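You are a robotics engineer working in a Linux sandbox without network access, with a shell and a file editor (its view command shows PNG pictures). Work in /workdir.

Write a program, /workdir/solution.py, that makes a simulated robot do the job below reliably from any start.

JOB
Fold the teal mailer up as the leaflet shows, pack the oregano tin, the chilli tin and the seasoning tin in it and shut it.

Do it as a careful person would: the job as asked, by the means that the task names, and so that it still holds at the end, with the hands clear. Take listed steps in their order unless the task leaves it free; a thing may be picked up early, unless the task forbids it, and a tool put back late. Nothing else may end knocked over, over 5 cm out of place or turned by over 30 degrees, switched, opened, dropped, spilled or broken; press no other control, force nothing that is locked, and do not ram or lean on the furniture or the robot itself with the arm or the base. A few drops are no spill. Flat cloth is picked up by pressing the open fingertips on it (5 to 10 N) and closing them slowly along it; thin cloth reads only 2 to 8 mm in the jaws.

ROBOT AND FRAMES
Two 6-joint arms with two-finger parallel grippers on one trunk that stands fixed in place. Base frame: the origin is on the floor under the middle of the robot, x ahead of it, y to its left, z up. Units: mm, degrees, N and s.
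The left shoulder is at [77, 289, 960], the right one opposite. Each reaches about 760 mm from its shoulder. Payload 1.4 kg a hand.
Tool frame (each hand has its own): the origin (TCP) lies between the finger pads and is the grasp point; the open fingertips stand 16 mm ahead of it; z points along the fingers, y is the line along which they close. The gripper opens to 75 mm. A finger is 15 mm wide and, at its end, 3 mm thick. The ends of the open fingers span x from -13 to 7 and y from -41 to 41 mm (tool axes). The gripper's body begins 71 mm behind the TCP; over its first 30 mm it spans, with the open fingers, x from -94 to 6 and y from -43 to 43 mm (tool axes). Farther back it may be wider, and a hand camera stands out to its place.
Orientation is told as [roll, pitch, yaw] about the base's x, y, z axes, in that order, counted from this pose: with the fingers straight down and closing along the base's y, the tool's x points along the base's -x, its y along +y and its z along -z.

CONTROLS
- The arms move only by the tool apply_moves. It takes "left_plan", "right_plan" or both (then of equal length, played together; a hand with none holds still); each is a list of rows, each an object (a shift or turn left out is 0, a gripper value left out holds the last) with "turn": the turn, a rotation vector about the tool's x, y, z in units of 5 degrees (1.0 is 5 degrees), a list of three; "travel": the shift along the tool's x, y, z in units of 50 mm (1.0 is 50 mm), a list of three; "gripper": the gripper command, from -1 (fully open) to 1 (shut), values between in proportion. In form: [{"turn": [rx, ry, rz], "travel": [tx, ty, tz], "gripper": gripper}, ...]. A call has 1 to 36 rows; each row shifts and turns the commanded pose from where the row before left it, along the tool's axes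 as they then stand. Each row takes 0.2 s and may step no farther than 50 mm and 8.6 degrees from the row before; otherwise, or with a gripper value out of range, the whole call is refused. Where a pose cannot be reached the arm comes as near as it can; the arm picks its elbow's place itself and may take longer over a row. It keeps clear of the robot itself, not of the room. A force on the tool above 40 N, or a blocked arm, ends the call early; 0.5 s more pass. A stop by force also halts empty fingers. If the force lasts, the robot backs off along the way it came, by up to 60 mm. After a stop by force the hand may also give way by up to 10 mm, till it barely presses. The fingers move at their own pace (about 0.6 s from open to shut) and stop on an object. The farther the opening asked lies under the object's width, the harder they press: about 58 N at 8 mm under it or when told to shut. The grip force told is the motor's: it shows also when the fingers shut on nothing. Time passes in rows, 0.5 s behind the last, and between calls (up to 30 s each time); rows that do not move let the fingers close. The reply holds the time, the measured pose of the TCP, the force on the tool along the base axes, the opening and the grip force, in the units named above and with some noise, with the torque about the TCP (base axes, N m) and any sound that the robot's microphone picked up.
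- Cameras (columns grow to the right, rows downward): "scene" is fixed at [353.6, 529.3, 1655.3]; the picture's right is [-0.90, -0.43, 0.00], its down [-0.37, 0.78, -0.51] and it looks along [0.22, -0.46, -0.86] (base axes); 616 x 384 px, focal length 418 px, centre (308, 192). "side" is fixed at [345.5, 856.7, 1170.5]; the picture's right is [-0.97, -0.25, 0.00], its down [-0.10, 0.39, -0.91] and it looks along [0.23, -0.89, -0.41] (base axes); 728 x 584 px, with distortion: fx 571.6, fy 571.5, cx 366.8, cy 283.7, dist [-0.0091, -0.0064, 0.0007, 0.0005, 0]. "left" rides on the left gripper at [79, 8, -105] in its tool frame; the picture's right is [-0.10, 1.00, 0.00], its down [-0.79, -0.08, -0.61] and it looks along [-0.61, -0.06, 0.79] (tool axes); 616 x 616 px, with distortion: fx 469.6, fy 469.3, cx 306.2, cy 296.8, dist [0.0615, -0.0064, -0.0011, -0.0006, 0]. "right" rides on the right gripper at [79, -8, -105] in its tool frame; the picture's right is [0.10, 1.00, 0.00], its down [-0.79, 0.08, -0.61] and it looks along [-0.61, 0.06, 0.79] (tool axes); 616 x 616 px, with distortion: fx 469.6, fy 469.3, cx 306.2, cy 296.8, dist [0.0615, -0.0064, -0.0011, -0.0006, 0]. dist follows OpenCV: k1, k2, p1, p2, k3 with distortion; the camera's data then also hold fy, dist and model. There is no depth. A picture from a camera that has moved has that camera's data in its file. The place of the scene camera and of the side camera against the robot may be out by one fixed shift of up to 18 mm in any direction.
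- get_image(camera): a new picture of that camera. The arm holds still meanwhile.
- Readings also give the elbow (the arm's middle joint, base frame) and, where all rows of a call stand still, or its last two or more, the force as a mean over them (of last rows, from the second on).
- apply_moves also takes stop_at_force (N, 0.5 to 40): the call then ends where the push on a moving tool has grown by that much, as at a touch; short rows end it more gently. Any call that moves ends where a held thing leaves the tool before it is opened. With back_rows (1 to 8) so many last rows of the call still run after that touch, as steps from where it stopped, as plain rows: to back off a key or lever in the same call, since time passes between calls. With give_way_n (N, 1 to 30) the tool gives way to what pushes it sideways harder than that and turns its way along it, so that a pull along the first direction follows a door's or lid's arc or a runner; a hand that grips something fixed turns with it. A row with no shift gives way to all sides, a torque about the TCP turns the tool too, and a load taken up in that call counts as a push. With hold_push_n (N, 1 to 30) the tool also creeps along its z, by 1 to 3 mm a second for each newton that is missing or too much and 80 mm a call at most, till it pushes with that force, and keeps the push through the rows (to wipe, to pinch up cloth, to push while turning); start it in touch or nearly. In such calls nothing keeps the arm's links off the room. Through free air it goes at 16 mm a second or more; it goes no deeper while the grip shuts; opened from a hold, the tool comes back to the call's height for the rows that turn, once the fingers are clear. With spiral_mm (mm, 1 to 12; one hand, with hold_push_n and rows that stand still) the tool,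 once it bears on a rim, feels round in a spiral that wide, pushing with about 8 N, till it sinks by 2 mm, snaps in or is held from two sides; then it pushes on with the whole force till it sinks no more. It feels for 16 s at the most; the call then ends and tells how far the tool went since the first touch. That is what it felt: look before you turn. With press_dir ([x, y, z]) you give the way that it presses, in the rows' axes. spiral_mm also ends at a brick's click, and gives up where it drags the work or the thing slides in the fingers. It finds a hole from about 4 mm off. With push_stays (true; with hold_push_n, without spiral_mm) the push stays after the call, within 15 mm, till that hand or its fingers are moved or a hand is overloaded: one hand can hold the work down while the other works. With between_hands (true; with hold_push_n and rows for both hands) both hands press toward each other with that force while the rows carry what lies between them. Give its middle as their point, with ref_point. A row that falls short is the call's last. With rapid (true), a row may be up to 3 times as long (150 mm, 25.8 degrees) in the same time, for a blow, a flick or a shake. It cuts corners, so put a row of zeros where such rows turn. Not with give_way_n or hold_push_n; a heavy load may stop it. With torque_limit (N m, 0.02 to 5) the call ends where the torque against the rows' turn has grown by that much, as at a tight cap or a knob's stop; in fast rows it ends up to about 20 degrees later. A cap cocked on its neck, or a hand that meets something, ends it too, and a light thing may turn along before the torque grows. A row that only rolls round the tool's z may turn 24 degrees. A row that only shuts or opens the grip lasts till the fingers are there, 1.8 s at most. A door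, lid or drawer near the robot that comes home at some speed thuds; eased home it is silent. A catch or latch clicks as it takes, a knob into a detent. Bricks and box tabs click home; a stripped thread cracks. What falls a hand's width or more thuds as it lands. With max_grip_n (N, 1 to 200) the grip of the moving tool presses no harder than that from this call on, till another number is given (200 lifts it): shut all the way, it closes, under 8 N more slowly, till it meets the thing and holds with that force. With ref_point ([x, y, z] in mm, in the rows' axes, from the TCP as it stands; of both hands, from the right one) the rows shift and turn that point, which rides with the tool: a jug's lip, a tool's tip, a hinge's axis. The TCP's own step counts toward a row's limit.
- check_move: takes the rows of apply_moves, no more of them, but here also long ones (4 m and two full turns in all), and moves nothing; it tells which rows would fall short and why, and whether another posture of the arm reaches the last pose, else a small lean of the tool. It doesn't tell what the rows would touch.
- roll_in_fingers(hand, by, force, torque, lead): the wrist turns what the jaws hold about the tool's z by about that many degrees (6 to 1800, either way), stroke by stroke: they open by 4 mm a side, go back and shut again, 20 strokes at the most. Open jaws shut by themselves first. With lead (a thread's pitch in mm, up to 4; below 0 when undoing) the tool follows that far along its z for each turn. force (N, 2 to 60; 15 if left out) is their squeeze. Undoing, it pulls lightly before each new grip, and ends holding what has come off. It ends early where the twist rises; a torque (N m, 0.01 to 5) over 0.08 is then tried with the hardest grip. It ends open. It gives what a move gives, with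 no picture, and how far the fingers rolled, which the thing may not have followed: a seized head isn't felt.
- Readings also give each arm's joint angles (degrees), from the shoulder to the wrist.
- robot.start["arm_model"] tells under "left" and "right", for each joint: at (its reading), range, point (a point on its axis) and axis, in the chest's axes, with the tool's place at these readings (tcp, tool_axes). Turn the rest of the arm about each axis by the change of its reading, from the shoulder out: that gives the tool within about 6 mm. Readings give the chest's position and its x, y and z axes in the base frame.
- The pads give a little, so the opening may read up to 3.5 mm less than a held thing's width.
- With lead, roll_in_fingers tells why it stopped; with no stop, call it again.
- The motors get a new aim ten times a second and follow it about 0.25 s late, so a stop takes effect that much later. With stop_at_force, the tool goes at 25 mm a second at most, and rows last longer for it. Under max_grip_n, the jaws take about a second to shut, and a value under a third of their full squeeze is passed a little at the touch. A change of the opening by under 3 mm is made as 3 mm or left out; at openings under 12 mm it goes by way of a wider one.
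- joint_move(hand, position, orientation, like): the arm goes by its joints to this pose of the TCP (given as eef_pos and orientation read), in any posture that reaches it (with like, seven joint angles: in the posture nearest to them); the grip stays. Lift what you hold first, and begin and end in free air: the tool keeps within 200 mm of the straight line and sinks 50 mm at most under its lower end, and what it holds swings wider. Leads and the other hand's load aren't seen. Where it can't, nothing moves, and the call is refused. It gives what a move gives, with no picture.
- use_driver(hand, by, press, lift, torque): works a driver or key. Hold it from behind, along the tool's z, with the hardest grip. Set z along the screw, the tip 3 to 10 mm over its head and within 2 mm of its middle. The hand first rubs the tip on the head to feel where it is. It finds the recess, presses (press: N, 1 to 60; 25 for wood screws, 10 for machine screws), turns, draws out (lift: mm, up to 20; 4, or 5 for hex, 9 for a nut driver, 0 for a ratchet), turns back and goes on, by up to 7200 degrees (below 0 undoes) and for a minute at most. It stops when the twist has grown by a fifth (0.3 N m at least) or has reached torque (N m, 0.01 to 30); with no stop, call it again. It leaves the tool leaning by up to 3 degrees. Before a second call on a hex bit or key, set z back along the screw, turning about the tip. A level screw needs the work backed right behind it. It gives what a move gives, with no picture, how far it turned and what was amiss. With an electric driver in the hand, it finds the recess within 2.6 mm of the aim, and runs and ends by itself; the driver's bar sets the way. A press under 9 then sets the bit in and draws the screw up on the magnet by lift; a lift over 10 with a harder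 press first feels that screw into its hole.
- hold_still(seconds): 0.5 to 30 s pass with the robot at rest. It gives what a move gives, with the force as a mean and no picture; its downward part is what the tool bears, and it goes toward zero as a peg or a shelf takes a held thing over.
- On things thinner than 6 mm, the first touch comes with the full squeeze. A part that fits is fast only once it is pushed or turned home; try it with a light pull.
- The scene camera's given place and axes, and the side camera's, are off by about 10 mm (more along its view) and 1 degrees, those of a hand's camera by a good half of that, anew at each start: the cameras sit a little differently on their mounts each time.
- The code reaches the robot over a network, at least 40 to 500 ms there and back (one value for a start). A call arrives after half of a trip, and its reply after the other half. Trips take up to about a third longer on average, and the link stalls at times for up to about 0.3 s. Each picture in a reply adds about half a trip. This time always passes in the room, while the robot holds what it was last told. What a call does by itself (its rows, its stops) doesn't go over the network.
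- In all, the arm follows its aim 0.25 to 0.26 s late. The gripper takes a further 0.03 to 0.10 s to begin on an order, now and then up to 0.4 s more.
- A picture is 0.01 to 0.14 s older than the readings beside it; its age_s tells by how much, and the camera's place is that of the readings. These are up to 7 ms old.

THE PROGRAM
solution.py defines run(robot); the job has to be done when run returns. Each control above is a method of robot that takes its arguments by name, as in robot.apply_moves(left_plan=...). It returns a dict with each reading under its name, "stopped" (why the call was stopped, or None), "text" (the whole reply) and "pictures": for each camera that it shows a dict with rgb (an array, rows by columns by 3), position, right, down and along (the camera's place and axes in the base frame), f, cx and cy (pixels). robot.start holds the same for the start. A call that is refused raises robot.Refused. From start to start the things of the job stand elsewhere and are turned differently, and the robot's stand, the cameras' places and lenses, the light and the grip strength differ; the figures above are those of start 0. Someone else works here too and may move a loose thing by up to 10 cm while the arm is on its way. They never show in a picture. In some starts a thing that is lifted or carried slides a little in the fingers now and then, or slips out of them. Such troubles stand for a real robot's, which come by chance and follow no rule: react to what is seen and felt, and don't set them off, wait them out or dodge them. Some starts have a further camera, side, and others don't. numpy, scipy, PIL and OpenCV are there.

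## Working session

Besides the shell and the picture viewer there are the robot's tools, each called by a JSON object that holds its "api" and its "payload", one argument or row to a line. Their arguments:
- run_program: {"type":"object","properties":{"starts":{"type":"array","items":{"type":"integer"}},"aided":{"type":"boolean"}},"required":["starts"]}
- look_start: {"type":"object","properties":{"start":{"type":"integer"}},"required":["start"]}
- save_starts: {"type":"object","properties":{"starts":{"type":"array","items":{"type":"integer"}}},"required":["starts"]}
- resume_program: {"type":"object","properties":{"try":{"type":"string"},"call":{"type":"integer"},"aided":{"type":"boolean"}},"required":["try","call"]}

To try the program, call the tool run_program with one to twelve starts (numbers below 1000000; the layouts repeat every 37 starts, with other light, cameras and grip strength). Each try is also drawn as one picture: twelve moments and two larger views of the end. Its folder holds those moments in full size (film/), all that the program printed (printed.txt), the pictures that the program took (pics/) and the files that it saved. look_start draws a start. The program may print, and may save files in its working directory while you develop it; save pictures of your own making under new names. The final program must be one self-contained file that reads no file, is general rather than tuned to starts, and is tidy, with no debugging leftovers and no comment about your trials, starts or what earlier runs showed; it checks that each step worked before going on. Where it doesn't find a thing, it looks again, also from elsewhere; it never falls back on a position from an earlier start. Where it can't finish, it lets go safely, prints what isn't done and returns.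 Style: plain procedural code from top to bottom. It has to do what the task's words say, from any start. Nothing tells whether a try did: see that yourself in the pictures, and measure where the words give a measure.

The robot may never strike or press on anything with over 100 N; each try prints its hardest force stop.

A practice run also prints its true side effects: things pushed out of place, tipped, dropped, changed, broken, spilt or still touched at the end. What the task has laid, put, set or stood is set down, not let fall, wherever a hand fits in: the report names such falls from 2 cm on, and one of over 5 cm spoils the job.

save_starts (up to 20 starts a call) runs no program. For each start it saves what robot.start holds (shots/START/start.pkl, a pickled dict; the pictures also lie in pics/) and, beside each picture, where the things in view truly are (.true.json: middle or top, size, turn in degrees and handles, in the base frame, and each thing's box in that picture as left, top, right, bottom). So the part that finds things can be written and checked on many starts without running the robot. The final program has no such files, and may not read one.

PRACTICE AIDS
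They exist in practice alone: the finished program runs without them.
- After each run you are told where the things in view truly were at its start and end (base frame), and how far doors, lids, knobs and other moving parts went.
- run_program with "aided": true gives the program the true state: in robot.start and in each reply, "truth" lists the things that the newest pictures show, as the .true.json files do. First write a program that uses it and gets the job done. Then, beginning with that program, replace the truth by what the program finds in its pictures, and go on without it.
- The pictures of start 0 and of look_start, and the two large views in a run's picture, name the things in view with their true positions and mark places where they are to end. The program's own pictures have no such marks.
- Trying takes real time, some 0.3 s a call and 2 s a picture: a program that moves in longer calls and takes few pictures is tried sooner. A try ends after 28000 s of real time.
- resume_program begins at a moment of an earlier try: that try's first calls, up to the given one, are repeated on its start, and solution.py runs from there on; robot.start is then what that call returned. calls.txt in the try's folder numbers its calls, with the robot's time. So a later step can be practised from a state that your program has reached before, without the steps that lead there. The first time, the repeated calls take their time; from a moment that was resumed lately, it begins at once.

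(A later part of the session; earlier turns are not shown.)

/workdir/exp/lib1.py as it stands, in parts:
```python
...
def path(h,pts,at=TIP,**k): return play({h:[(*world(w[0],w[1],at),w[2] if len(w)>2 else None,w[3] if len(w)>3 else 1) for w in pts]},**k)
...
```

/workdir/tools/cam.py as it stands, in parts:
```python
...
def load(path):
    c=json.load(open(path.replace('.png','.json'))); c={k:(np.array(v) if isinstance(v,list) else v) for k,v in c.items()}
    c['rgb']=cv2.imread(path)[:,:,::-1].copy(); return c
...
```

```bash
cd /workdir; cat src/b_vision.py src/x_debug.py exp/e15.py
```

```text
# ---------------------------------------------------------------- the mailer and how it is seen

CARD = 2.9
TABLE = 740.

def mirrored(half):
    return half + [(-x, y) for x, y in reversed(half)]

# name: (parent, a point of the crease, crease axis, outline), in the flat blank's own frame
PANELS = {
    'floor': (None, (0, 0), (1, 0), [(98.3, -59), (98.3, 59), (-98.3, 59), (-98.3, -59)]),
    'front': ('floor', (0, -59), (-1, 0), mirrored([(4, -111.8), (8, -114.5), (11, -122), (95.6, -122), (95.6, -59)])),
    'back': ('floor', (0, 59), (1, 0), mirrored([(95.6, 59), (95.6, 122)])),
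    'lid': ('back', (0, 122), (1, 0), mirrored([(87, 122), (87, 236.2)])),
    'tuck': ('lid', (0, 236.2), (1, 0), mirrored([(82, 236.2), (82, 272), (79.5, 282), (72, 289.5), (62, 292)])),
}
for _side, _s in (('R', 1), ('L', -1)):
    for _name, _parent, _x, _outline in (
            ('front ear', 'front', 95, [(95, -120), (125, -118), (150, -104), (150, -64), (148, -62), (95, -62)]),
            ('back ear', 'back', 95, [(95, 62), (148, 62), (150, 64), (150, 104), (125, 118), (95, 120)]),
            ('outer', 'floor', 98.3, [(98.3, -60.5), (161.4, -60.5), (161.4, 60.5), (98.3, 60.5)]),
            ('top', 'outer ' + _side, 161.4, [(161.4, -56.5), (168, -56.5), (168, 56.5), (161.4, 56.5)]),
            ('inner', 'top ' + _side, 168, [(168, -56.3), (229.5, -53.5), (229.5, 53.5), (168, 56.3)]),
            ('wing', 'lid', 87, [(87, 124), (100, 127.5), (110, 133), (120, 142), (130, 155), (140.5, 173),
                                 (140.5, 210.5), (87, 229)])):
        PANELS[_name + ' ' + _side] = (_parent, (_s * _x, 0), (0, -_s), [(_s * x, y) for x, y in _outline][::_s])
SLOTS = [[(x - 2.2, y - 12), (x - 2.2, y + 12), (x + 2.2, y + 12), (x + 2.2, y - 12)]
         for x in (-91.7, 91.7) for y in (-31, 31)]


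def edge_samples(name, spacing=5.):
    """Points along a panel's rim, their outward normals, and whether the rim is cut there or a crease."""
    creases = [(A(*v[1]), A(*v[2])) for k, v in PANELS.items() if v[0] and name in (k, v[0])]
    others = [np.float32(v[3]) for k, v in PANELS.items() if k == PANELS[name][0] or v[0] == name]
    points, normals, cut = [], [], []
    for loop in [PANELS[name][3]] + (SLOTS if name == 'floor' else []):
        for a, b in zip(np.array(loop, float), np.roll(np.array(loop, float), -1, 0)):
            count = max(1, int(np.linalg.norm(b - a) / spacing))
            normal = unit([b[1] - a[1], a[0] - b[0]])
            for k in range(count):
                p = a + (b - a) * (k + .5) / count
                points.append([*p, 0])
                normals.append([*normal, 0])
                cut.append(all(cv2.pointPolygonTest(o, tuple(p + .4 * normal), False) < 0 for o in others))
    return np.array(points), np.array(normals), np.array(cut)


EDGES = {name: edge_samples(name) for name in PANELS}


def panel_poses(angles):
    """Each panel's turn and shift, from its middle plane in the flat blank to the mailer's frame."""
    poses = {}
    for name, (parent, point, axis, _) in PANELS.items():
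        if parent is None:
            poses[name] = (np.eye(3), A(0, 0, CARD / 2))
        else:
            R, t = poses[parent]
            fold = turn(A(*axis, 0) * angles.get(name, 0.))
            poses[name] = (R @ fold, t + R @ (A(*point, 0) - fold @ A(*point, 0)))
    return poses


def pixels(pic, P):
    """Pixels of points given in the camera's axes."""
    z = np.maximum(P[..., 2], 1.)
    x, y = P[..., 0] / z, P[..., 1] / z
    k1, k2, p1, p2, k3 = pic.get('dist', np.zeros(5))
    r2 = np.minimum(x * x + y * y, 2.)
    d = 1 + r2 * (k1 + r2 * (k2 + r2 * k3))
    u = x * d + 2 * p1 * x * y + p2 * (r2 + 2 * x * x)
    v = y * d + 2 * p2 * x * y + p1 * (r2 + 2 * y * y)
    return np.stack([pic['f'] * u + pic['cx'], pic.get('fy', pic['f']) * v + pic['cy']], -1)


def rays(pic, uv):
    """Directions of pixels in the camera's axes."""
    K = np.array([[pic['f'], 0, pic['cx']], [0, pic.get('fy', pic['f']), pic['cy']], [0, 0, 1]])
    xy = cv2.undistortPoints(np.array(uv, float).reshape(-1, 1, 2), K, np.array(pic.get('dist', np.zeros(5)), float))
    return np.c_[xy.reshape(-1, 2), np.ones(len(xy))]


def camera_pose(pic):
    u, _, v = np.linalg.svd(np.array([pic['right'], pic['down'], pic['along']], float).T)
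    return A(*pic['position']), u @ v


def colours(pic):
    """Adds to a picture how teal each pixel is, and masks of the card and of the robot's dark parts."""
    if 'teal' not in pic:
        rgb = cv2.GaussianBlur(np.array(pic['rgb'], np.float32), (0, 0), .7)
        r, g, b = rgb[..., 0], rgb[..., 1], rgb[..., 2]
        pic['teal'] = np.minimum(g, b * 1.15) - r
        pic['light'] = g
        pic['card'] = (pic['teal'] > .27 * g + 3) & (b < 1.45 * g)
        grey = (rgb.max(2) - rgb.min(2) < .3 * g + 8) & ~pic['card']
        dark = grey & (g < .6 * np.percentile(g, 85))
        pic['robot'] = cv2.morphologyEx(dark.astype(np.uint8), cv2.MORPH_OPEN, np.ones((7, 7), np.uint8))
    return pic


def first_hit(poses, eye, points):
    """For the rays from the eye through the points: how far along (1 is the point) they first meet card, and which panel."""
    best, which = np.full(len(points), np.inf), np.full(len(points), -1)
    for index, (name, (R, t)) in enumerate(poses.items()):
        e, d = (eye - t) @ R, (points - eye) @ R
        s = (np.sign(e[2]) * CARD / 2 - e[2]) / np.where(abs(d[:, 2]) < 1e-9, 1e-9, d[:, 2])
        x, y = e[0] + s * d[:, 0], e[1] + s * d[:, 1]
        inside = np.zeros(len(points), bool)
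        outline = PANELS[name][3]
        for (x0, y0), (x1, y1) in zip(outline, outline[1:] + outline[:1]):
            if y0 != y1:
                inside ^= ((y0 > y) != (y1 > y)) & (x < x0 + (y - y0) * (x1 - x0) / (y1 - y0))
        hit = inside & (s > 0) & (s < best)
        best[hit], which[hit] = s[hit], index
    return best, which


def visible_edges(pic, eye, axes, angles):
    """Rim points of the faces that the camera sees, and where they and their outward normals fall in the picture."""
    poses = panel_poses(angles)
    local, index, world, out, cut, facing = [], [], [], [], [], []
    for k, (name, (R, t)) in enumerate(poses.items()):
        p, n, c = EDGES[name]
        side = np.sign((eye - t) @ R[:, 2])
        p = p + A(0, 0, side * CARD / 2)
        w = p @ R.T + t
        local.append(p), index.append(np.full(len(p), k)), world.append(w), out.append(n @ R.T), cut.append(c)
        facing.append(abs((eye - w) @ R[:, 2]) / np.linalg.norm(eye - w, axis=1))
    local, index, world, out, cut, facing = map(np.concatenate, (local, index, world, out, cut, facing))
    along = np.cross(out, np.array([R[:, 2] for R, _ in poses.values()])[index])
    C = (world - eye) @ axes
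    uv = pixels(pic, C)
    tangent = pixels(pic, C + along @ axes) - uv
    normal = tangent[:, ::-1] * (1, -1) / np.maximum(np.linalg.norm(tangent, axis=1, keepdims=True), 1e-6)
    normal *= np.sign(((pixels(pic, C + out @ axes) - uv) * normal).sum(1))[:, None]
    h, w = pic['rgb'].shape[:2]
    keep = (C[:, 2] > 30) & (facing > .12) & (uv > 4).all(1) & (uv < (w - 5, h - 5)).all(1)
    keep &= (abs(C[:, :2]) < 1.1 * C[:, 2:]).all(1) & (np.linalg.norm(tangent, axis=1) > .2 * pic['f'] / C[:, 2])
    local, index, world, out, cut, uv, normal, C = (a[keep] for a in (local, index, world, out, cut, uv, normal, C))
    shift = (np.c_[normal, np.zeros(len(uv))] * C[:, 2:] / pic['f']) @ axes.T
    seen = (first_hit(poses, eye, world - 1.5 * shift)[1] == index) & (first_hit(poses, eye, world + 3 * shift)[0] > .97)
    behind = first_hit(poses, eye, world + (3 + 1.2 * CARD * pic['f'] / C[:, 2:]) * shift)[1] >= 0
    rim = ((eye - world) * out).sum(1) / np.linalg.norm(eye - world, axis=1) * CARD * pic['f'] / C[:, 2]
    use = seen & np.where(cut, ~behind | (rim > 1.), ~behind & (rim < 0))
    return {'local': local[use], 'index': index[use], 'uv': uv[use], 'normal': normal[use]}


def find_edges(pic, edges, reach):
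    """For each rim point, how far along its normal the teal ends in the picture, and whether that was seen."""
    s = np.arange(-reach - 3, reach + 3.1, .5)
    at = edges['uv'][:, None] + s[None, :, None] * edges['normal'][:, None]
    take = lambda key, order: map_coordinates(pic[key], [at[..., 1], at[..., 0]], order=order, mode='nearest')
    teal, light, robot = take('teal', 1), take('light', 1), take('robot', 0)
    drop = teal[:, 4:-8] - teal[:, 8:-4]
    inner, level = teal[:, 1:-11], light[:, 1:-11]
    outer = np.minimum(teal[:, 9:-3], teal[:, 11:-1])
    good = (inner > .22 * level + 2) & (outer < .6 * inner) & (robot[:, 12:] == 0) & (robot[:, :-12] == 0) & (robot[:, 9:-3] == 0)
    score = np.where(good, np.minimum(drop / np.maximum(inner, 1), .6) + .001 * drop, 0) * np.exp(-.5 * (s[6:-6] / reach) ** 2)
    k = score.argmax(1)
    rows = np.arange(len(k))
    found = score[rows, k] > .15
    window = np.clip(k[:, None] + 6 + np.arange(-5, 6), 0, len(s) - 1)
    profile = np.clip(teal[rows[:, None], window] / np.maximum(inner[rows, k], 1)[:, None], 0, 1)
    profile = np.minimum.accumulate(profile, axis=1)
    floor = profile[:, -1:]
    width = ((profile - floor) / np.maximum(1 - floor, .2)).sum(1)
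    hidden = robot[:, len(s) // 2 - 6:len(s) // 2 + 7].any(1)
    return s[k + 6] + (width - 5.5) * .5, found, hidden


def fit_mailer(views, place, angles, free={}, slack=(8., 3.), reaches=(20, 12, 7, 4, 3)):
    """Fits the mailer's place, its free creases and a small error of each camera to the card's edges in the views.

    A view is a picture with the camera's place, its axes and how far they may be off.  free and slack tell how far
    each crease and the mailer's place and turn may be off.
    """
    names = list(free)
    shared = 3 + len(names)
    sigma = np.r_[slack[0], slack[0], slack[1], [free[n] for n in names], np.repeat([s for v in views for s in v[3]], 3)]

    def folded(x):
        return {**angles, **{n: angles.get(n, 0.) + d for n, d in zip(names, x[3:])}}

    def camera(x, k):
        own, F = x[shared + 6 * k:][:6], Rz(place[2] + x[2])
        return F.T @ (views[k][1] + own[:3] - A(*(place[:2] + x[:2]), TABLE)), F.T @ turn(own[3:]) @ views[k][2]

    def project(x, edges):
        poses = list(panel_poses(folded(x)).values())
        turns, shifts = np.array([p[0] for p in poses]), np.array([p[1] for p in poses])
        along = []
        for k, e in enumerate(edges):
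            eye, axes = camera(x, k)
            points = np.einsum('nij,nj->ni', turns[e['index']], e['local']) + shifts[e['index']]
            along.append((pixels(views[k][0], (points - eye) @ axes) * e['normal']).sum(1))
        return np.concatenate(along)

    x = np.zeros(len(sigma))
    for reach in reaches:
        edges = [visible_edges(colours(v[0]), *camera(x, k), folded(x)) for k, v in enumerate(views)]
        offset, found, hidden = map(np.concatenate, zip(*[find_edges(v[0], e, reach) for v, e in zip(views, edges)]))
        base = project(x, edges)
        J = np.array([(project(x + .02 * d, edges) - base) / .02 for d in np.eye(len(x))]).T
        step = np.zeros(len(x))
        for scale in (.5, .35, .25, .2, .2):
            weight = found / (1 + ((offset - J @ step) / (scale * reach)) ** 2) ** 2 / (1.5 + .15 * reach) ** 2
            H = J.T @ (J * weight[:, None]) + np.diag(sigma ** -2.)
            step = np.linalg.solve(H, J.T @ (weight * offset) - x / sigma ** 2)
        x = x + step
    good = found & (abs(offset - J @ step) < 1.5)
    seen = good | ~hidden
    index = np.concatenate([e['index'] for e in edges])
    cov = np.linalg.inv(H)
    doubt = np.sqrt(np.diag(cov))
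    return {'place': place + x[:3], 'angles': folded(x), 'cov': cov, 'place doubt': doubt[:3], 'doubt': dict(zip(names, doubt[3:])),
            'cameras': [(v[1] + x[shared + 6 * k:][:3], turn(x[shared + 6 * k + 3:][:3]) @ v[2]) for k, v in enumerate(views)],
            'good': int(good.sum()), 'seen': int(seen.sum()), 'score': good.sum() - .7 * (seen & ~good).sum(),
            'counts': {n: (int(good[index == k].sum()), int(seen[index == k].sum())) for k, n in enumerate(PANELS)}}


def top_view(pic, eye, axes, layer, centre, half, cell, height, fill=0.):
    """A layer of the picture laid out on a level plane: rows run along y, columns along x."""
    steps = np.arange(-half, half + cell / 2, cell)
    x, y = np.meshgrid(centre[0] + steps, centre[1] + steps)
    C = (np.stack([x, y, np.full_like(x, height)], -1) - eye) @ axes
    uv = np.where((abs(C[..., :2]) < 1.1 * C[..., 2:]).all(-1)[..., None], pixels(pic, C), -9).astype(np.float32)
    return cv2.remap(np.float32(layer), uv[..., 0], uv[..., 1], cv2.INTER_LINEAR, borderValue=fill)


def match_blank(views, centre, reach, yaws, cell=5.):
    """The place and turn at which the flat blank's outline best covers the teal in the views."""
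    half = int(320 / cell)
    evidence = 0
    for pic, eye, axes, _ in views:
        rgb = np.float32(colours(pic)['rgb'])
        layer = pic['card'] * 1. - (rgb[..., 0] > rgb[..., 2] * 1.08 + 3) - .15 * (~pic['card'] & (pic['robot'] == 0))
        evidence = evidence + top_view(pic, eye, axes, layer, centre, (half + int(reach / cell)) * cell, cell, TABLE + CARD)
    best = (-np.inf,)
    for yaw in yaws:
        shape = np.zeros((2 * half + 1,) * 2, np.uint8)
        for _, _, _, outline in PANELS.values():
            cv2.fillPoly(shape, [np.int32(np.round((np.array(outline) @ Rz(yaw)[:2, :2].T / cell + half) * 16))], 1, shift=4)
        ring = cv2.dilate(shape, np.ones((11, 11), np.uint8)) - shape
        score = cv2.matchTemplate(evidence, np.float32(shape), cv2.TM_CCORR) - cv2.matchTemplate(np.maximum(evidence, -.3), np.float32(ring), cv2.TM_CCORR)
        row, col = np.unravel_index(score.argmax(), score.shape)
        best = max(best, (score.max() / shape.sum(), centre[0] + (col - int(reach / cell)) * cell, centre[1] + (row - int(reach / cell)) * cell, yaw))
    return best


import pickle, os, json
np.set_printoptions(precision=1, suppress=True, linewidth=220)
_LOG = open('log.txt', 'w')
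DBG = {'n': 0, 'T': {}, 'pic': 0}
def LOG(*a): print(*a, file=_LOG, flush=True)
SHORT = {'front wall': 'front', 'back wall': 'back', 'lid': 'lid', 'tuck flap': 'tuck'}
for _w, _c in (('right', 'R'), ('left', 'L')):
    SHORT.update({_w + ' front ear': 'fe' + _c, _w + ' back ear': 'be' + _c, _w + ' outer wall': 'out' + _c, _w + ' wall top': 'top' + _c,
                  _w + ' inner wall': 'in' + _c, _w + ' lid wing': 'w' + _c, _w + ' wing': 'w' + _c})
def truth_line():
    T = DBG['T']; m = T.get('')
    if m is None: return ''
    return 'M%s y%.0f t%.0f ' % (np.int32(m['centre']), m['yaw'], m['tilt']) + ' '.join('%s%s%.0f' % (n, '=' if t['n'] == DBG['n'] else '~', t['now']) for n, t in sorted(T.items()) if 'now' in t and abs(t['now']) > 1.5)
class Spy:
    def __init__(self, robot):
        self.r = robot; self.start = robot.start; self.Refused = robot.Refused; self.note(robot.start)
    def note(self, r):
        for t in r.get('truth', []):
            n = t['name'].replace('teal mailer', '').strip(); DBG['T'][SHORT.get(n, n)] = dict(t, n=DBG['n'])
    def __getattr__(self, name):
        def call(**k):
            r = getattr(self.r, name)(**k)
            DBG['n'] += 1; self.note(r)
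            if name == 'apply_moves':
                for h in HANDS:
                    p, R = S['aim'][h]
                    for row in k.get(h + '_plan', []): p, R = p + R @ A(*row['travel']) * 50, R @ turn(A(*row['turn']) * 5)
                    DBG.setdefault('rec', []).append((DBG['n'], h, h + '_plan' in k, p, R, {a: b for a, b in r.items() if a.startswith(h)}, r['stopped']))
                pickle.dump(DBG['rec'], open('rec.pkl', 'wb'))
            if name == 'apply_moves' and 'place' in S and not DBG.get('quiet'):
                F = mailer_frame()[1]; out = []; old = S['reply']; S['reply'] = r
                for h in HANDS:
                    if h + '_plan' in k: out.append('%s%s F%s w%.0f' % (h[0].upper(), tip_now(h, DBG.get('at', TIP))[0], (F.T @ A(*r[h + '_force'])).round(0), r[h + '_width']))
                S['reply'] = old
                bad = ' '.join(l for l in r['text'].split('\n') if 'reach' in l or 'stopped' in l or 'sound' in l or 'heard' in l or 'click' in l)
                LOG('#%d t%.0f' % (DBG['n'], r['time']), *out, '|', truth_line(), bad[:200])
            return r
        return call
def overlay(view, fit=None, k=0, text=''):
    pic, eye, axes, _ = view
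    im = np.ascontiguousarray(pic['rgb'][:, :, ::-1]).copy()
    place, angles = (fit['place'], fit['angles']) if fit else (S['place'], S['angles'])
    if fit: eye, axes = fit['cameras'][k]
    o, F = mailer_frame(place)
    e = visible_edges(pic, F.T @ (eye - o), F.T @ axes, angles); off, found, hidden = find_edges(pic, e, 3)
    for uv, of, f, hd in zip(e['uv'], off, found, hidden):
        cv2.circle(im, tuple(np.int32(uv * 16)), 22, (0, 255, 0) if f and abs(of) < 1.5 else (255, 128, 0) if hd else (0, 0, 255), -1, cv2.LINE_AA, 4)
    cv2.putText(im, text, (4, im.shape[0] - 8), 0, .55, (0, 0, 0), 3); cv2.putText(im, text, (4, im.shape[0] - 8), 0, .55, (255, 255, 255), 1)
    return im
def save_state(tag):
    pickle.dump({k: v for k, v in S.items() if k not in ('robot', 'reply')}, open('state_%s.pkl' % tag, 'wb')); LOG('STATE', tag, 'call', DBG['n'])
def load_state(robot, path, n=0):
    DBG['n'] = n; begin(Spy(robot)); S.update(pickle.load(open(path, 'rb')))
    if 'pose' in vars(robot): robot.pose = dict(S['aim']); DBG['follow'] = 1
def show(*cams):
    for c in cams: S['robot'].get_image(camera=c)
    LOG('#%d pic' % DBG['n'], cams, truth_line())
def SEEN(views, fit):
    for k, v in enumerate(views):
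        cv2.imwrite('fit_%03d_%d.jpg' % (DBG['n'], k), overlay(v, fit, k, '#%d %d/%d' % (DBG['n'], fit['good'], fit['seen'])))
    o, F = mailer_frame()
    LOG('#%d look %d/%d moved' % (DBG['n'], fit['good'], fit['seen']), np.r_[(F.T @ A(*(fit['place'] - S['place'])[:2], 0))[:2], fit['place'][2] - S['place'][2]], 'sd', fit['place doubt'],
        ' '.join('%s=%.0f(%.1f)' % (n, fit['angles'][n], d) for n, d in fit['doubt'].items()), '|', truth_line())
def regauge():
    shift = np.mean([S['error'][h][18:20] for h in HANDS], 0)
    for h in HANDS: S['error'][h][18:20] -= shift
    S['place'][:2] -= shift
def refind(cams):
    views = [snap(c) for c in cams]
    _, x, y, yaw = match_blank(views, S['place'][:2], 60, S['place'][2] + np.arange(-30, 31, 2), 4.)
    fit = fit_mailer(views, A(x, y, yaw), S['angles']); SEEN(views, fit); S['place'] = fit['place']
def truth_room(tray, leaflet, edge):
    n = int(2 * GRID[1] / CELL) + 1; free = np.ones((n, n), np.uint8)
    P = lambda xy: np.int32((xy - GRID[0] + GRID[1]) / CELL)
    cv2.fillPoly(free, [P(placed(A(*tray), np.array([[60, 125], [60, -125], [-60, -125], [-60, 125.]])))], 0)
    free[:, P(A(leaflet, 0))[0]:] = 0; free[:, :P(A(100, 0))[0]] = 0; free[P(A(0, 560))[1]:] = 0
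    S['room'] = cv2.distanceTransform(free, cv2.DIST_L2, 5) * CELL; S['edge'] = edge
def overview(hand='left'):
    c = placed(S['place'], A(0, 50)[None])[0]
    out = unit(np.r_[c - shoulder(hand)[:2], 0]); R = tool_axes(lean(out, 25), -out)
    fly(hand, np.r_[c, TABLE + 190], R, SHUT); refind([hand])


def run(robot):
    load_state(robot, '/workdir/runs/029_start12/state_a.pkl', 86)
    let_go(30)
    hold('right', -30, -22, tool_axes(lean(Y, 33), -X), 18)
    prise('left', 'tuck', A(-35, 292), Y, -X, {'back': 12, 'lid': 40, 'tuck': 8}, 7, 30, 27)
    save_state('a')
    plan, goal = lever_lid()
    for k, w in enumerate(plan):
        braced('left', [w]); LOG('   aim', w['point'])
        if k in (1, 5, 9): show('side')
    R = lambda a, slew=0: Rz(slew) @ tool_axes(lean(-Y, a), -X)
    hover('left', (-90, 262, 120), R(45, 30))
    look(['left'], dict.fromkeys(goal, 8.), sprung(goal)); show('side'); save_state('b')
    b = S['angles']['back']; p = on('back', {}, -45, 110, -3)
    braced('left', [step_to((-70, 200, 14), R(55, 25)), step_to((-45, p[1] + 10, max(8, p[2] - 18)), R(55, 5), rows=6)]); show('side')
    for w in press_over('back', 1, -45, np.linspace(b, 176, 10), lambda b: R(np.interp(b, (60, 110), (55, 42))), 6):
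        braced('left', [w]); LOG('   aim', w['point'], 'f %.1f' % np.linalg.norm(w['force']))
        if w['point'][1] < 45 and DBG['n'] % 3 == 0: show('side')
    show('side'); save_state('c')
    back = press_over('back', 1, -45, (165, 140, 115, 90, 70), lambda b: R(45))
    for w in back: w['force'] *= 0
    braced('left', back + [step_to(back[-1]['point'] + A(0, 70, 0), R(50), rows=3)]); show('side')
    let_go(20); show('side'); save_state('d')
```

```bash
cd /workdir; cat src/d_place.py; cat exp/e5.py; cat exp/e8.py
```

```text
# ---------------------------------------------------------------- moving the mailer about

CELL = 5.
GRID = A(500, 80), 600


def room_at(xy):
    """How far points of the table are from anything that stands on it."""
    index = np.int32(np.clip(np.round((xy[..., :2] - GRID[0] + GRID[1]) / CELL), 0, len(S['room']) - 1))
    return S['room'][index[..., 1], index[..., 0]]


def placed(places, points):
    """Where points of the mailer's frame lie on the table for each of many places."""
    c, s = cos(places[..., 2:]), sin(places[..., 2:])
    return np.stack([places[..., :1] + c * points[..., 0] - s * points[..., 1], places[..., 1:2] + s * points[..., 0] + c * points[..., 1]], -1)


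def card_points(angles, every=3):
    """Points along the rims of all panels, in the mailer's frame."""
    return np.concatenate([EDGES[name][0][::every] @ R.T + t for name, (R, t) in panel_poses(angles).items()])


def room_for(places, points):
    """How much room the mailer has at each of many places, to other things and to the table's edge."""
    return np.minimum(room_at(placed(places, points)).min(-1), places[..., 0] - S['edge'] - 60)


def apart(places, goal):
    return np.hypot(*(places[..., :2] - goal[:2]).T).T + 2.2 * abs(wrap(places[..., 2] - goal[2]))


def pushes():
    """Pushes on the flat blank's rim: the point, its outward normal, and the blank's places on the way, in its own frame."""
    points, normals, cut = (np.concatenate([EDGES[name][k][1::3] for name in PANELS]) for k in range(3))
    outlines = [np.float32(panel[3]) for panel in PANELS.values()]
    outside = lambda p: -max(cv2.pointPolygonTest(outline, tuple(p), True) for outline in outlines)
    centre, radius = A(0, 48), 135.
    found = []
    for point, normal in zip(points[cut, :2], normals[cut, :2]):
        if outside(point + 24 * normal) > 22 and all(abs(outside(point + 8 * normal + s * normal[::-1] * (1, -1)) - 8) < 1.5 for s in (-9, 9)):
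            for slant in (-25, 0, 25):
                force, arm = -Rz(slant)[:2, :2] @ normal, point - centre
                spin = (arm[0] * force[1] - arm[1] * force[0]) / radius ** 2 + 1e-7
                speed = np.linalg.norm(force + spin * A(-arm[1], arm[0]))
                pivot = centre + A(-force[1], force[0]) / spin
                yaws = np.degrees(spin / speed) * np.arange(0, 201, 20.)
                found.append((point, normal, np.array([[*(pivot - Rz(yaw)[:2, :2] @ pivot), yaw] for yaw in yaws])))
    return map(np.array, zip(*found))


def pushing_pose(hand, places, point, normal, side, off=4., height=0.):
    """The TCP poses with the shut fingers' flat side at a point of the rim, leaning along the rim where the reach needs it."""
    level = lambda xy: np.concatenate([xy, 0 * xy[..., :1]], -1)
    tip = level(placed(places, (point + off * normal)[..., None, :])[..., 0, :]) + (TABLE + height) * Z
    out = level(placed(places * (0, 0, 1), normal[..., None, :])[..., 0, :])
    along, arm = np.cross(Z, out), level((tip - shoulder(hand))[..., :2])
    far = np.clip((np.linalg.norm(arm, axis=-1, keepdims=True) - 420) / 250, 0, .35)
    R = tool_axes(-Z - .12 * out + far * along * (along * unit(arm)).sum(-1, keepdims=True), side * along)
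    return tip - R @ TIP, R


def best_push(goal):
    """The first of up to three pushes that bring the flat blank nearest to a place."""
    points, normals, ways = pushes()
    rim = card_points({}, 4)
    least = min(8, room_for(S['place'], rim))
    beam, best = [(S['place'], None, 0.)], (apart(S['place'], goal), None)
    for depth in range(3):
        ends = []
        for place, first, spent in beam:
            places = np.dstack([placed(place, ways[..., :2].reshape(-1, 2)).reshape(*ways.shape[:2], 2), place[2] + ways[..., 2]])
            fine = room_for(places, rim) >= least
            for hand, side in ((h, s) for h in HANDS for s in (1, -1)):
                p, R = pushing_pose(hand, places, points[:, None], normals[:, None], side, 10.)
                able = fine & (room_at(p) > 25) & (p[..., 0] > S['edge'] + 8) & (margin(hand, p, R) > 6)
                costs = np.where(np.minimum.accumulate(able, 1), apart(places, goal), np.inf)
                costs = costs[:, 1:] + spent + 12 + .6 * np.arange(len(ways[0]) - 1)
                for k in np.argsort(costs, None)[:100]:
                    i, j = np.unravel_index(k, costs.shape)
                    ends.append((costs[i, j], places[i, j + 1], first or (hand, points[i], normals[i], side, places[i, :j + 2]), spent + 12 + .6 * j))
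        beam = []
        for cost, place, first, spent in sorted(ends, key=lambda end: end[0]):
            if cost < best[0]:
                best = cost, first
            if np.isfinite(cost) and len(beam) < 14 and all(apart(place, other[0]) > 45 for other in beam):
                beam.append((place, first, spent))
    return best[1]


def push(hand, point, normal, side, way):
    """Pushes the flat blank by its rim with the shut fingertips, which slide lightly on the table."""
    def pose(place, off, height, press=0., drag=0.):
        force = -press * Z - drag * Rz(place[2]) @ A(*normal, 0)
        return (*bearing(hand, *pushing_pose(hand, place, point, normal, side, off, height), force), SHUT)

    fly(hand, *pose(way[0], 12, 50)[:2], SHUT)
    move({hand: [pose(way[0], 12, 8), (*pose(way[0], 12, 0, 2), 3)] + [(*pose(place, 3, 0, 2, 2), 2) for place in way]
          + [(*pose(way[-1], 12, 3), 3), pose(way[-1], 18, 60)]})
    S['place'] = way[-1]


def find_blank():
    views = [snap(c) for c in ('scene', 'left', 'right')]
    _, x, y, yaw = match_blank(views, (420, 120), 300, np.arange(-180, 180, 5), 8.)
    S['place'] = A(x, y, yaw)
    LOG('coarse', S['place'], truth_line())
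    park('right', SHUT)
    fly('left', A(min(x, 400) - 20, y, TABLE + 200), tool_axes(lean(X, 5), -X), SHUT)
    view = snap('left')
    _, x, y, yaw = match_blank([view], S['place'][:2], 100, yaw + np.arange(-16, 17, 2), 4.)
    fit = fit_mailer([view], A(x, y, yaw), {})
    S['place'] = fit['place']; LOG('fine', S['place'], fit['good'], fit['seen'])


def run(robot):
    import time
    begin(Spy(robot)); DBG['quiet'] = 1
    find_blank()
    for hand in HANDS:
        t = time.time()
        LOG(hand, calibrate(hand), time.time() - t); LOG(np.array2string(S['error'][hand], precision=2))
        park(hand)
    save_state('cal')


def run(robot):
    import time
    load_state(robot, '/workdir/runs/011_start12/state_cal.pkl', 57); regauge(); truth_room((390, -296, -73), 720, 245)
    goal = A(400, 150, -15); last = None
    for k in range(8):
        t = time.time(); act = best_push(goal)
        if act is None: break
        LOG('push', act[0], act[1], act[2], act[3], act[4][-1], len(act[4]), 'cpu %.1f' % (time.time() - t))
        if act[0] == 'right': park('left')
        push(*act)
        if act[0] == 'right': park('right')
        overview(); LOG(S['place'])
        if apart(S['place'], goal) < 25: break
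    save_state('placed')
```

```bash
cd /workdir; cat tools/clear.py tools/mock.py tools/lg.sh tools/sides.py tools/env.py; tail -30 runs/031_start12/log.txt | cut -c1-220; ls start0/pics
```

```text
# offline clearance helpers; exec after env.py
def hand_cloud(width=0.):
    P = []; tag = []
    for h in (0, 4, 8, 14, 20, 30, 42, 55, 70, 78):
        x0 = np.interp(h, [0, 30, 55, 70, 78], [-5, -26, -45, -70, -93]); th = np.interp(h, [0, 28, 72, 85], [2, 6.5, 14, 28])
        for x in np.linspace(x0, 6, int((6 - x0) / 8) + 2):
            for s in (1, -1):
                for y in (width / 2, min(width / 2 + th, max(43, width / 2 + 4))): P.append((x, s * y, 16 - h)); tag.append('tip' if h < 15 else 'finger')
    for h in (84, 105):
        for x in np.linspace(-94, 6, 9):
            for y in np.linspace(-43, 43, 7): P.append((x, y, 16 - h)); tag.append('rail')
    for h in np.arange(110, 231, 15):
        for a in range(0, 360, 30): P.append((-44 + 31 * cos(a), 31 * sin(a), 16 - h)); tag.append('cyl')
    for x in (70, 88, 106):
        for y in (-27, 0, 27):
            for h in (112, 135, 158): P.append((x, y, 16 - h)); tag.append('cam')
    for x in (15, 35, 55): P.append((x, 0, -130)); tag.append('cam')
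    return np.array(P), np.array(tag)
def cloud(point, axes, width=0., at=TIP):
    P, tag = hand_cloud(width); return (P - at) @ axes.T + point, tag
def to_panels(P, angles):
    out = {}
    for name, (R, t) in panel_poses(angles).items():
        L = (P - t) @ R; o = np.float32(PANELS[name][3])
        d2 = np.array([max(0, -cv2.pointPolygonTest(o, (float(a), float(b)), True)) for a, b in L[:, :2]])
        out[name] = np.hypot(d2, L[:, 2]) - 1.45
    return out
def clash(point, axes, angles, width=0., at=TIP, skip=('tip',), under=8):
    P, tag = cloud(point, axes, width, at); keep = ~np.isin(tag, skip); res = []
    for name, d in to_panels(P[keep], angles).items():
        if d.min() < under: res.append('%s-%s %.0f' % (name, tag[keep][d.argmin()], d.min()))
    if P[keep, 2].min() < under: res.append('table %.0f' % P[keep, 2].min())
    return ', '.join(res)
def between(a, b):
    (P, t), (Q, u) = cloud(*a), cloud(*b); d = np.linalg.norm(P[:, None] - Q[None], axis=2); i, j = np.unravel_index(d.argmin(), d.shape)
    return '%s-%s %.0f' % (t[i], u[j], d.min())
def marg(hand, point, axes, at=TIP, place=None):
    return float(margin(hand, *in_room(point, axes, at, place)))
"""usage: mock.py START  -- runs solution.py against a kinematic stand-in (no physics) to catch crashes"""
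import sys,os,pickle,runpy,copy,numpy as np,cv2
os.makedirs('/tmp/mock',exist_ok=True); os.chdir('/tmp/mock')
G=runpy.run_path('/workdir/solution.py'); G=G['run'].__globals__
s=int(sys.argv[1]); st=pickle.load(open(f'/workdir/shots/{s}/start.pkl','rb')); T=pickle.load(open('/workdir/an/layouts.pkl','rb'))[s]
from scipy.spatial.transform import Rotation as Rot
def body(p,R):
    P=p+G['HAND_POINTS']@R.T; return np.maximum(P[:,0]-168,800-P[:,2]).min()/2
class Robot:
    class Refused(Exception): pass
    def __init__(self):
        self.start=st; self.pose={h:G['reading'](h,st) for h in G['HANDS']}; self.t=0; self.w={h:75. for h in self.pose}; self.n=0
        self.mount={h:(R.T@(G['camera_pose'](st['pictures'][h])[0]-p),R.T@G['camera_pose'](st['pictures'][h])[1]) for h,(p,R) in self.pose.items()}
        self.place=np.array([*T['teal mailer']['centre'][:2],T['teal mailer']['yaw']]); self.angles={}
    def reply(self,text=''):
        r={'stopped':None,'text':text,'time':self.t,'pictures':{}}
        for h,(p,R) in self.pose.items():
            r[h+'_eef_pos']=p.tolist(); r[h+'_orientation']=Rot.from_matrix(R@np.diag([-1.,1,-1])).as_euler('xyz',degrees=True).tolist()
            r[h+'_force']=[0,0,0]; r[h+'_width']=self.w[h]; r[h+'_grasp_force']=0
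        return r
    def apply_moves(self,left_plan=None,right_plan=None,**k):
        self.n+=1
        for h,plan in (('left',left_plan),('right',right_plan)):
            if not plan: continue
            assert 1<=len(plan)<=36; p,R=self.pose[h]; worst=(99,)
            for i,row in enumerate(plan):
                t=np.array(row.get('travel',[0,0,0]))*50; v=np.array(row.get('turn',[0,0,0]))*5
                assert np.linalg.norm(t)<=50 and np.linalg.norm(v)<=8.6,(t,v)
                p=p+R@t; R=R@G['turn'](v); worst=min(worst,(round(float(min(G['inverse'](h,p,R)[1],body(p,R))),1),i,G['inverse'](h,p,R)[0].round().tolist(),p.round().tolist()))
                if 'gripper' in row: self.w[h]=(1-row['gripper'])*37.5
            if worst[0]<2: print('call',self.n,h,'margin',worst)
            self.pose[h]=(p,R)
        self.t+=.2*len(left_plan or right_plan)+.5
        return self.reply()
    def hold_still(self,seconds): self.t+=seconds; return self.reply()
    def get_image(self,camera):
        self.n+=1; pic={k:v for k,v in st['pictures'][camera].items()}
        if camera in self.pose:
            p,R=self.pose[camera]; ax=R@self.mount[camera][1]; pic.update(position=p+R@self.mount[camera][0],right=ax[:,0],down=ax[:,1],along=ax[:,2])
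        eye,ax=G['camera_pose'](pic); im=np.full(pic['rgb'].shape,(215,185,140),np.uint8)
        place,angles=(G['S']['place'],G['S']['angles']) if G['DBG'].get('follow') else (self.place,self.angles)
        o,F=G['mailer_frame'](place)
        for n,(R,t) in G['panel_poses'](angles).items():
            O=np.array(G['PANELS'][n][3],float); O=np.concatenate([np.linspace(a,b,8,endpoint=False) for a,b in zip(O,np.roll(O,-1,0))])
            C=((np.c_[O,np.full(len(O),1.45)]@R.T+t)@F.T+o-eye)@ax; C=C[C[:,2]>20]
            if len(C)>2: cv2.fillPoly(im,[np.int32(np.clip(G['pixels'](pic,C),-3000,3000)*16)],(70,180,185),cv2.LINE_AA,4)
        pic['rgb']=im; return {'pictures':{camera:pic},'text':'','stopped':None}
import collections; G['DBG']['T']=collections.defaultdict(lambda: {'now':0,'n':0})
if 'prise' in G:
    _p=G['prise']
    def prise(hand,name,edge,normal,camera,bends,*a,**k):
        b=G['braced']
        def once(*a,**k): b(*a,**k); G['S']['angles'].update({n:.35*v for n,v in bends.items()})
        G['braced']=once; _p(hand,name,edge,normal,camera,bends,*a,**k); G['braced']=b
    G['prise']=prise
r=Robot(); G['run'](r); print('sim time',r.t,'calls',r.n)
#!/bin/bash
D=$(ls -d /workdir/runs/* | sort -V | tail -1); echo $D
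cut -c1-260 $D/log.txt | sed -E 's/M\[[^]]*\] y[-0-9]* t0//; s/ +/ /g; s/\[ /[/g; s/\. / /g; s/\.\]/]/g' | tail -${1:-80}; tail -5 $D/printed.txt | cut -c1-250
import sys,glob,cv2; sys.path.insert(0,'/workdir/tools')
from sheet import sheet
D=sorted(glob.glob('/workdir/runs/*'))[-1]
x0,y0,x1,y1=map(int,sys.argv[1:5]); n=int(sys.argv[5]) if len(sys.argv)>5 else 12; pat=sys.argv[6] if len(sys.argv)>6 else 'side'
fs=[f for f in sorted(glob.glob(D+'/pics/*%s.png'%pat)) if '/000_' not in f][-n:]
sheet([cv2.imread(f)[y0:y1,x0:x1] for f in fs],'/workdir/view/a.png',4 if n<=12 else 5,400 if n<=12 else 360,[f[-12:] for f in fs])
import runpy,os,numpy as np
os.makedirs('/tmp/mock',exist_ok=True); os.chdir('/tmp/mock')
G=runpy.run_path('/workdir/solution.py'); G=G['run'].__globals__
globals().update(G)
#128 t271 L[-45.1 120.8   5.8] F[-2. -2.  1.] w0 R[-33.8 -30.8  -5.2] F[ 1.  1. 17.] w0 | M[414 143 741] y-19 t0 back=38 lid=16 
#129 pic ('side',) M[414 143 741] y-19 t0 back=38 lid=16
#130 t273 L[-46.3 107.7   5.6] F[ 5.  5. -3.] w0 R[-33.8 -30.8  -5.1] F[ 1.  1. 16.] w0 | M[414 143 741] y-19 t0 back=38 lid=16 
   aim [-45.  110.1  -1.6] f 2.1
#131 t275 L[-48.5 103.2  20.8] F[ 3.  3. -2.] w0 R[-33.8 -30.6  -5. ] F[ 0. -3. 18.] w0 | M[414 143 741] y-19 t0 back=38 lid=16 
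   aim [-45.  108.2  15.5] f 3.1
#132 t276 L[-48.4  92.8  35.1] F[ 3.  3. -4.] w0 R[-33.  -29.5  -4.3] F[ 2. -2. 17.] w0 | M[414 143 741] y-19 t0 back=47 lid=16 
   aim [-45.  100.8  31.1] f 4.1
#133 t278 L[-49.4  80.9  44.2] F[ 2.  4. -2.] w0 R[-33.  -28.8  -3.7] F[ 3. -1. 16.] w0 | M[414 143 741] y-19 t0 back=63 lid=16 
   aim [-45.   88.6  43.2] f 5.1
#134 t279 L[-49.4  65.7  49.4] F[ 3.  6. -1.] w0 R[-32.6 -28.8  -3.6] F[ 2. -5. 17.] w0 | M[414 143 741] y-19 t0 back=81 lid=16 
   aim [-45.   73.   50.7] f 6.2
#135 t280 L[-50.8  46.3  50.2] F[ 2.  5. -3.] w0 R[-32.5 -28.5  -3.5] F[ 1. -5. 18.] w0 | M[414 143 741] y-19 t0 back=103 lid=16 
   aim [-45.   55.9  52.5] f 7.2
#136 t282 L[-47.9  39.9  40.4] F[ 5. 10.  0.] w0 R[-32.6 -28.4  -3.4] F[-0. -7. 17.] w0 | M[414 143 741] y-19 t0 back=113 lid=6 
   aim [-45.   39.1  48.6] f 8.5
#137 t283 L[-47.3  28.9  30.1] F[1. 9. 9.] w0 R[-32.5 -28.5  -3.3] F[ 1. -5. 16.] w0 | M[414 143 741] y-19 t0 back=132 lid=-21 tuck=-2 
   aim [-45.   24.6  39.3] f 11.6
#138 t285 L[-46.3  26.   24.9] F[ 4. 11. 14.] w0 R[-32.6 -28.8  -3.7] F[ 2. -3. 17.] w0 | M[414 143 741] y-19 t0 back=138 beL=-6 lid=-29 tuck=-3 
   aim [-45.   14.   25.8] f 14.8
#139 pic ('side',) M[414 143 741] y-19 t0 back=138 beL=-7 lid=-29 tuck=-3
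#140 t287 L[-46.4  24.9  20. ] F[ 0. 10. 23.] w0 R[-33.7 -30.4  -4.8] F[ 1. -1. 18.] w0 | M[414 143 741] y-19 t0 back=144 beL=-18 lid=-36 tuck=-3 
   aim [-45.    8.4   9.4] f 17.3
#141 pic ('side',) M[414 143 741] y-19 t0 back=144 beL=-19 lid=-36 tuck=-3
STATE c call 141
#142 t292 L[-46.3 151.5  44.9] F[-7. -7.  2.] w0 R[-34.1 -30.7  -5.1] F[ 2. -2. 17.] w0 | M[414 143 741] y-19 t0 back=75 beL=-7 lid=-15 
#143 pic ('side',) M[414 143 741] y-19 t0 back=75 beL=-7 lid=-15
#144 t294 R[-31.1 -24.2  20.7] F[ 2.  3. -4.] w0 | M[414 143 741] y-19 t0 back=75 beL=-7 lid=-15 
#145 pic ('side',) M[414 143 741] y-19 t0 back=75 beL=-7 lid=-15
STATE d call 145
000_left.json
000_left.png
000_right.json
000_right.png
000_scene.json
000_scene.png
000_side.json
000_side.png
```

View /workdir/start0/pics/000_scene.png

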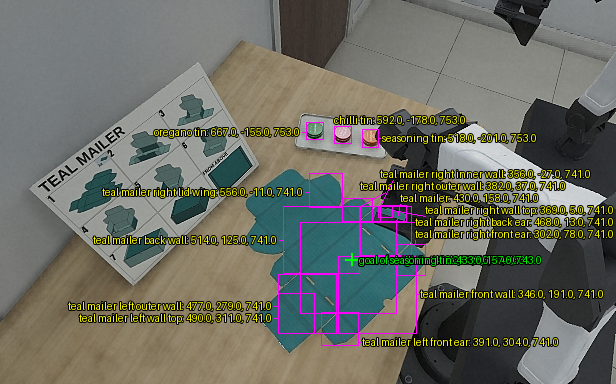

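```bash
cd /workdir; python3 -c "
import json
for t in json.load(open('shots/12/pics/000_scene.true.json')) if __import__('os').path.exists('shots/12/pics/000_scene.true.json') else []: print(json.dumps(t)[:300])
"; ls shots/12 shots/12/pics view an
```

```text
"time_s"
"things"
an:
a1.py
a1.txt
a2.py
a3.py
a4.py
a5.py
lay.py
layouts.pkl
poses.pkl

shots/12:
pics
start.pkl

shots/12/pics:
000_left.json
000_left.png
000_left.true.json
000_right.json
000_right.png
000_right.true.json
000_scene.json
000_scene.png
000_scene.true.json
000_side.json
000_side.png
000_side.true.json

view:
a.png
b.png
```

```bash
cd /workdir; cut -c1-260 runs/030_start12/log.txt | sed -E 's/M\[[^]]*\] y[-0-9]* t0//; s/ +/ /g; s/\[ /[/g; s/\. / /g; s/\.\]/]/g' | grep -v aim | tail -32; ls runs/031_start12; python3 - <<'E'
import json
d=json.load(open('/workdir/shots/12/pics/000_scene.true.json'))
for t in d['things'][:4]: print(json.dumps(t)[:420])
E
```

```text
#111 t228 R[-31.7 -26 58.2] F[-0 1 -2] w0 | back=13 lid=85 tuck=-8 wL=-4 wR=-5 
#112 t231 R[-36 -31.5 -5.5] F[1 -1 16] w0 | back=13 lid=85 tuck=-8 wL=-4 wR=-5 
#113 t234 L[-48.9 114.2 3 ] F[-7 -4 2] w0 R[-35.5 -31.5 -5.3] F[0 1 15] w0 | back=13 lid=85 tuck=-8 wL=-4 wR~-5 
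#114 t235 L[-48.5 104 27.1] F[6 5 -7] w0 R[-35.2 -31.2 -5 ] F[1 -4 18] w0 | back=34 lid=84 tuck=-8 wL=-4 wR~-5 
#115 t236 L[-49.4 98.5 36.4] F[-7 -2 -1] w0 R[-35.2 -31 -4.1] F[-0 -6 17] w0 | M[414 142 743] y-19 t2 back=40 front=2 lid=84 tuck=-8 wL=-4 wR~-5 
#116 t238 L[-48.8 90.8 45.2] F[2 6 -4] w0 R[-35 -30.7 -3 ] F[1 -5 15] w0 | M[414 142 743] y-19 t2 back=49 front=2 lid=84 tuck=-8 wL=-4 wR~-5 
#117 pic ('side',) M[414 142 743] y-19 t2 back=49 front=2 lid=84 tuck=-8 wL=-4 wR~-5
#118 t240 L[-48.9 76.2 51.3] F[3 5 -4] w0 R[-34.8 -30.3 -3.1] F[1 -4 14] w0 | M[414 142 742] y-19 t1 back=69 lid=84 tuck=-8 wL=-4 wR~-5 
#119 t241 L[-48.9 62.8 53.2] F[2 6 -2] w0 R[-34.5 -29.5 -3.2] F[2 -2 13] w0 | back=84 lid=80 tuck=-8 wL=-4 wR=-5 
#120 pic ('side',) back=85 lid=79 tuck=-8 wL=-4 wR=-5
#121 t243 L[-48.9 49.3 53.3] F[4 7 -0] w0 R[-34.3 -29.8 -3.7] F[0 -5 15] w0 | back=99 lid=62 tuck=-8 wL=-4 wR=-5 
#122 t245 L[-48.7 39.9 47.3] F[-0 5 2] w0 R[-34.3 -29.7 -3.7] F[-0 -5 15] w0 | back=110 lid=47 tuck=-8 wL=-4 wR=-5 
#123 pic ('side',) back=110 lid=47 tuck=-8 wL=-4 wR=-5
#124 t247 L[-46.7 34.7 41.2] F[3 9 4] w0 R[-34.5 -30 -3.7] F[-0 -2 13] w0 | back=117 lid=36 tuck=-5 wL=-4 wR=-5 
#125 t248 L[-45.4 33.3 39.1] F[4 14 9] w0 R[-34.9 -30.8 -4.3] F[-1 -2 12] w0 | back=119 lid=34 tuck=-5 wL=-4 wR=-5 
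#126 pic ('side',) back=119 lid=34 tuck=-5 wL=-4 wR=-5
#127 t250 L[-45.1 31.8 36.7] F[0 13 17] w0 R[-34.9 -31.7 -5 ] F[-2 -5 12] w0 | back=121 lid=31 tuck=-4 wL=-4 wR=-5 
#128 t252 L[-44.3 38.2 40.8] F[0 4 1] w0 R[-23.9 -26.8 4.9] F[-7 -8 5] w0 | M[416 135 743] y-19 t1 back=108 lid=46 tuck=-7 wL=-4 wR=-5 stopped in row 3 (right hand): the arm was blocked (forearm on something outside); the commanded pose is now the m
#129 pic ('side',) back=88 lid=69 tuck=-7 wL=-4 wR=-5
STATE b call 129
#130 t256 L[-44.7 133.4 62 ] F[-7 -5 2] w0 R[-38.8 -31.9 -5.7] F[3 -2 18] w0 | back=84 lid=73 tuck=-7 wL=-4 wR=-4 
#131 pic ('side',) back=84 lid=73 tuck=-7 wL=-4 wR=-4
#132 t259 R[-41.7 -29.9 1.5] F[-0 0 -1] w0 | back=74 lid=75 tuck=-7 wL=-4 wR~-4 
#133 t261 R[-40.8 -97.1 22.9] F[1 3 -4] w0 | back=73 lid=75 tuck=-7 wL=-4 wR~-4 
#134 pic ('side',) back=73 lid=75 tuck=-7 wL=-4 wR~-4
STATE c call 134
calls.txt
film
film.png
fit_091_0.jpg
fit_095_0.jpg
fit_100_0.jpg
fit_104_0.jpg
fit_126_0.jpg
log.txt
pics
printed.txt
rec.pkl
solution.py
state_a.pkl
state_b.pkl
state_c.pkl
state_d.pkl
{"name": "teal mailer", "centre": [379.0, 58.0, 741.0], "size": [196.0, 118.0, 3.0], "yaw": -66.0, "tilt": 0, "foot_top_z": [740.0, 743.0], "box": [303, 212, 370, 283]}
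{"name": "oregano tin", "centre": [316.0, -319.0, 753.0], "size": [47.0, 47.0, 18.0], "yaw": -66.0, "tilt": 0, "foot_top_z": [744.0, 762.0]}
{"name": "teal mailer inside", "top": [383.0, 60.0, 743.0], "size": [152.0, 91.0], "yaw": -66.0}
{"name": "chilli tin", "centre": [390.0, -296.0, 753.0], "size": [47.0, 47.0, 18.0], "yaw": -83.0, "tilt": 0, "foot_top_z": [744.0, 762.0], "box": [355, 145, 372, 155]}
```

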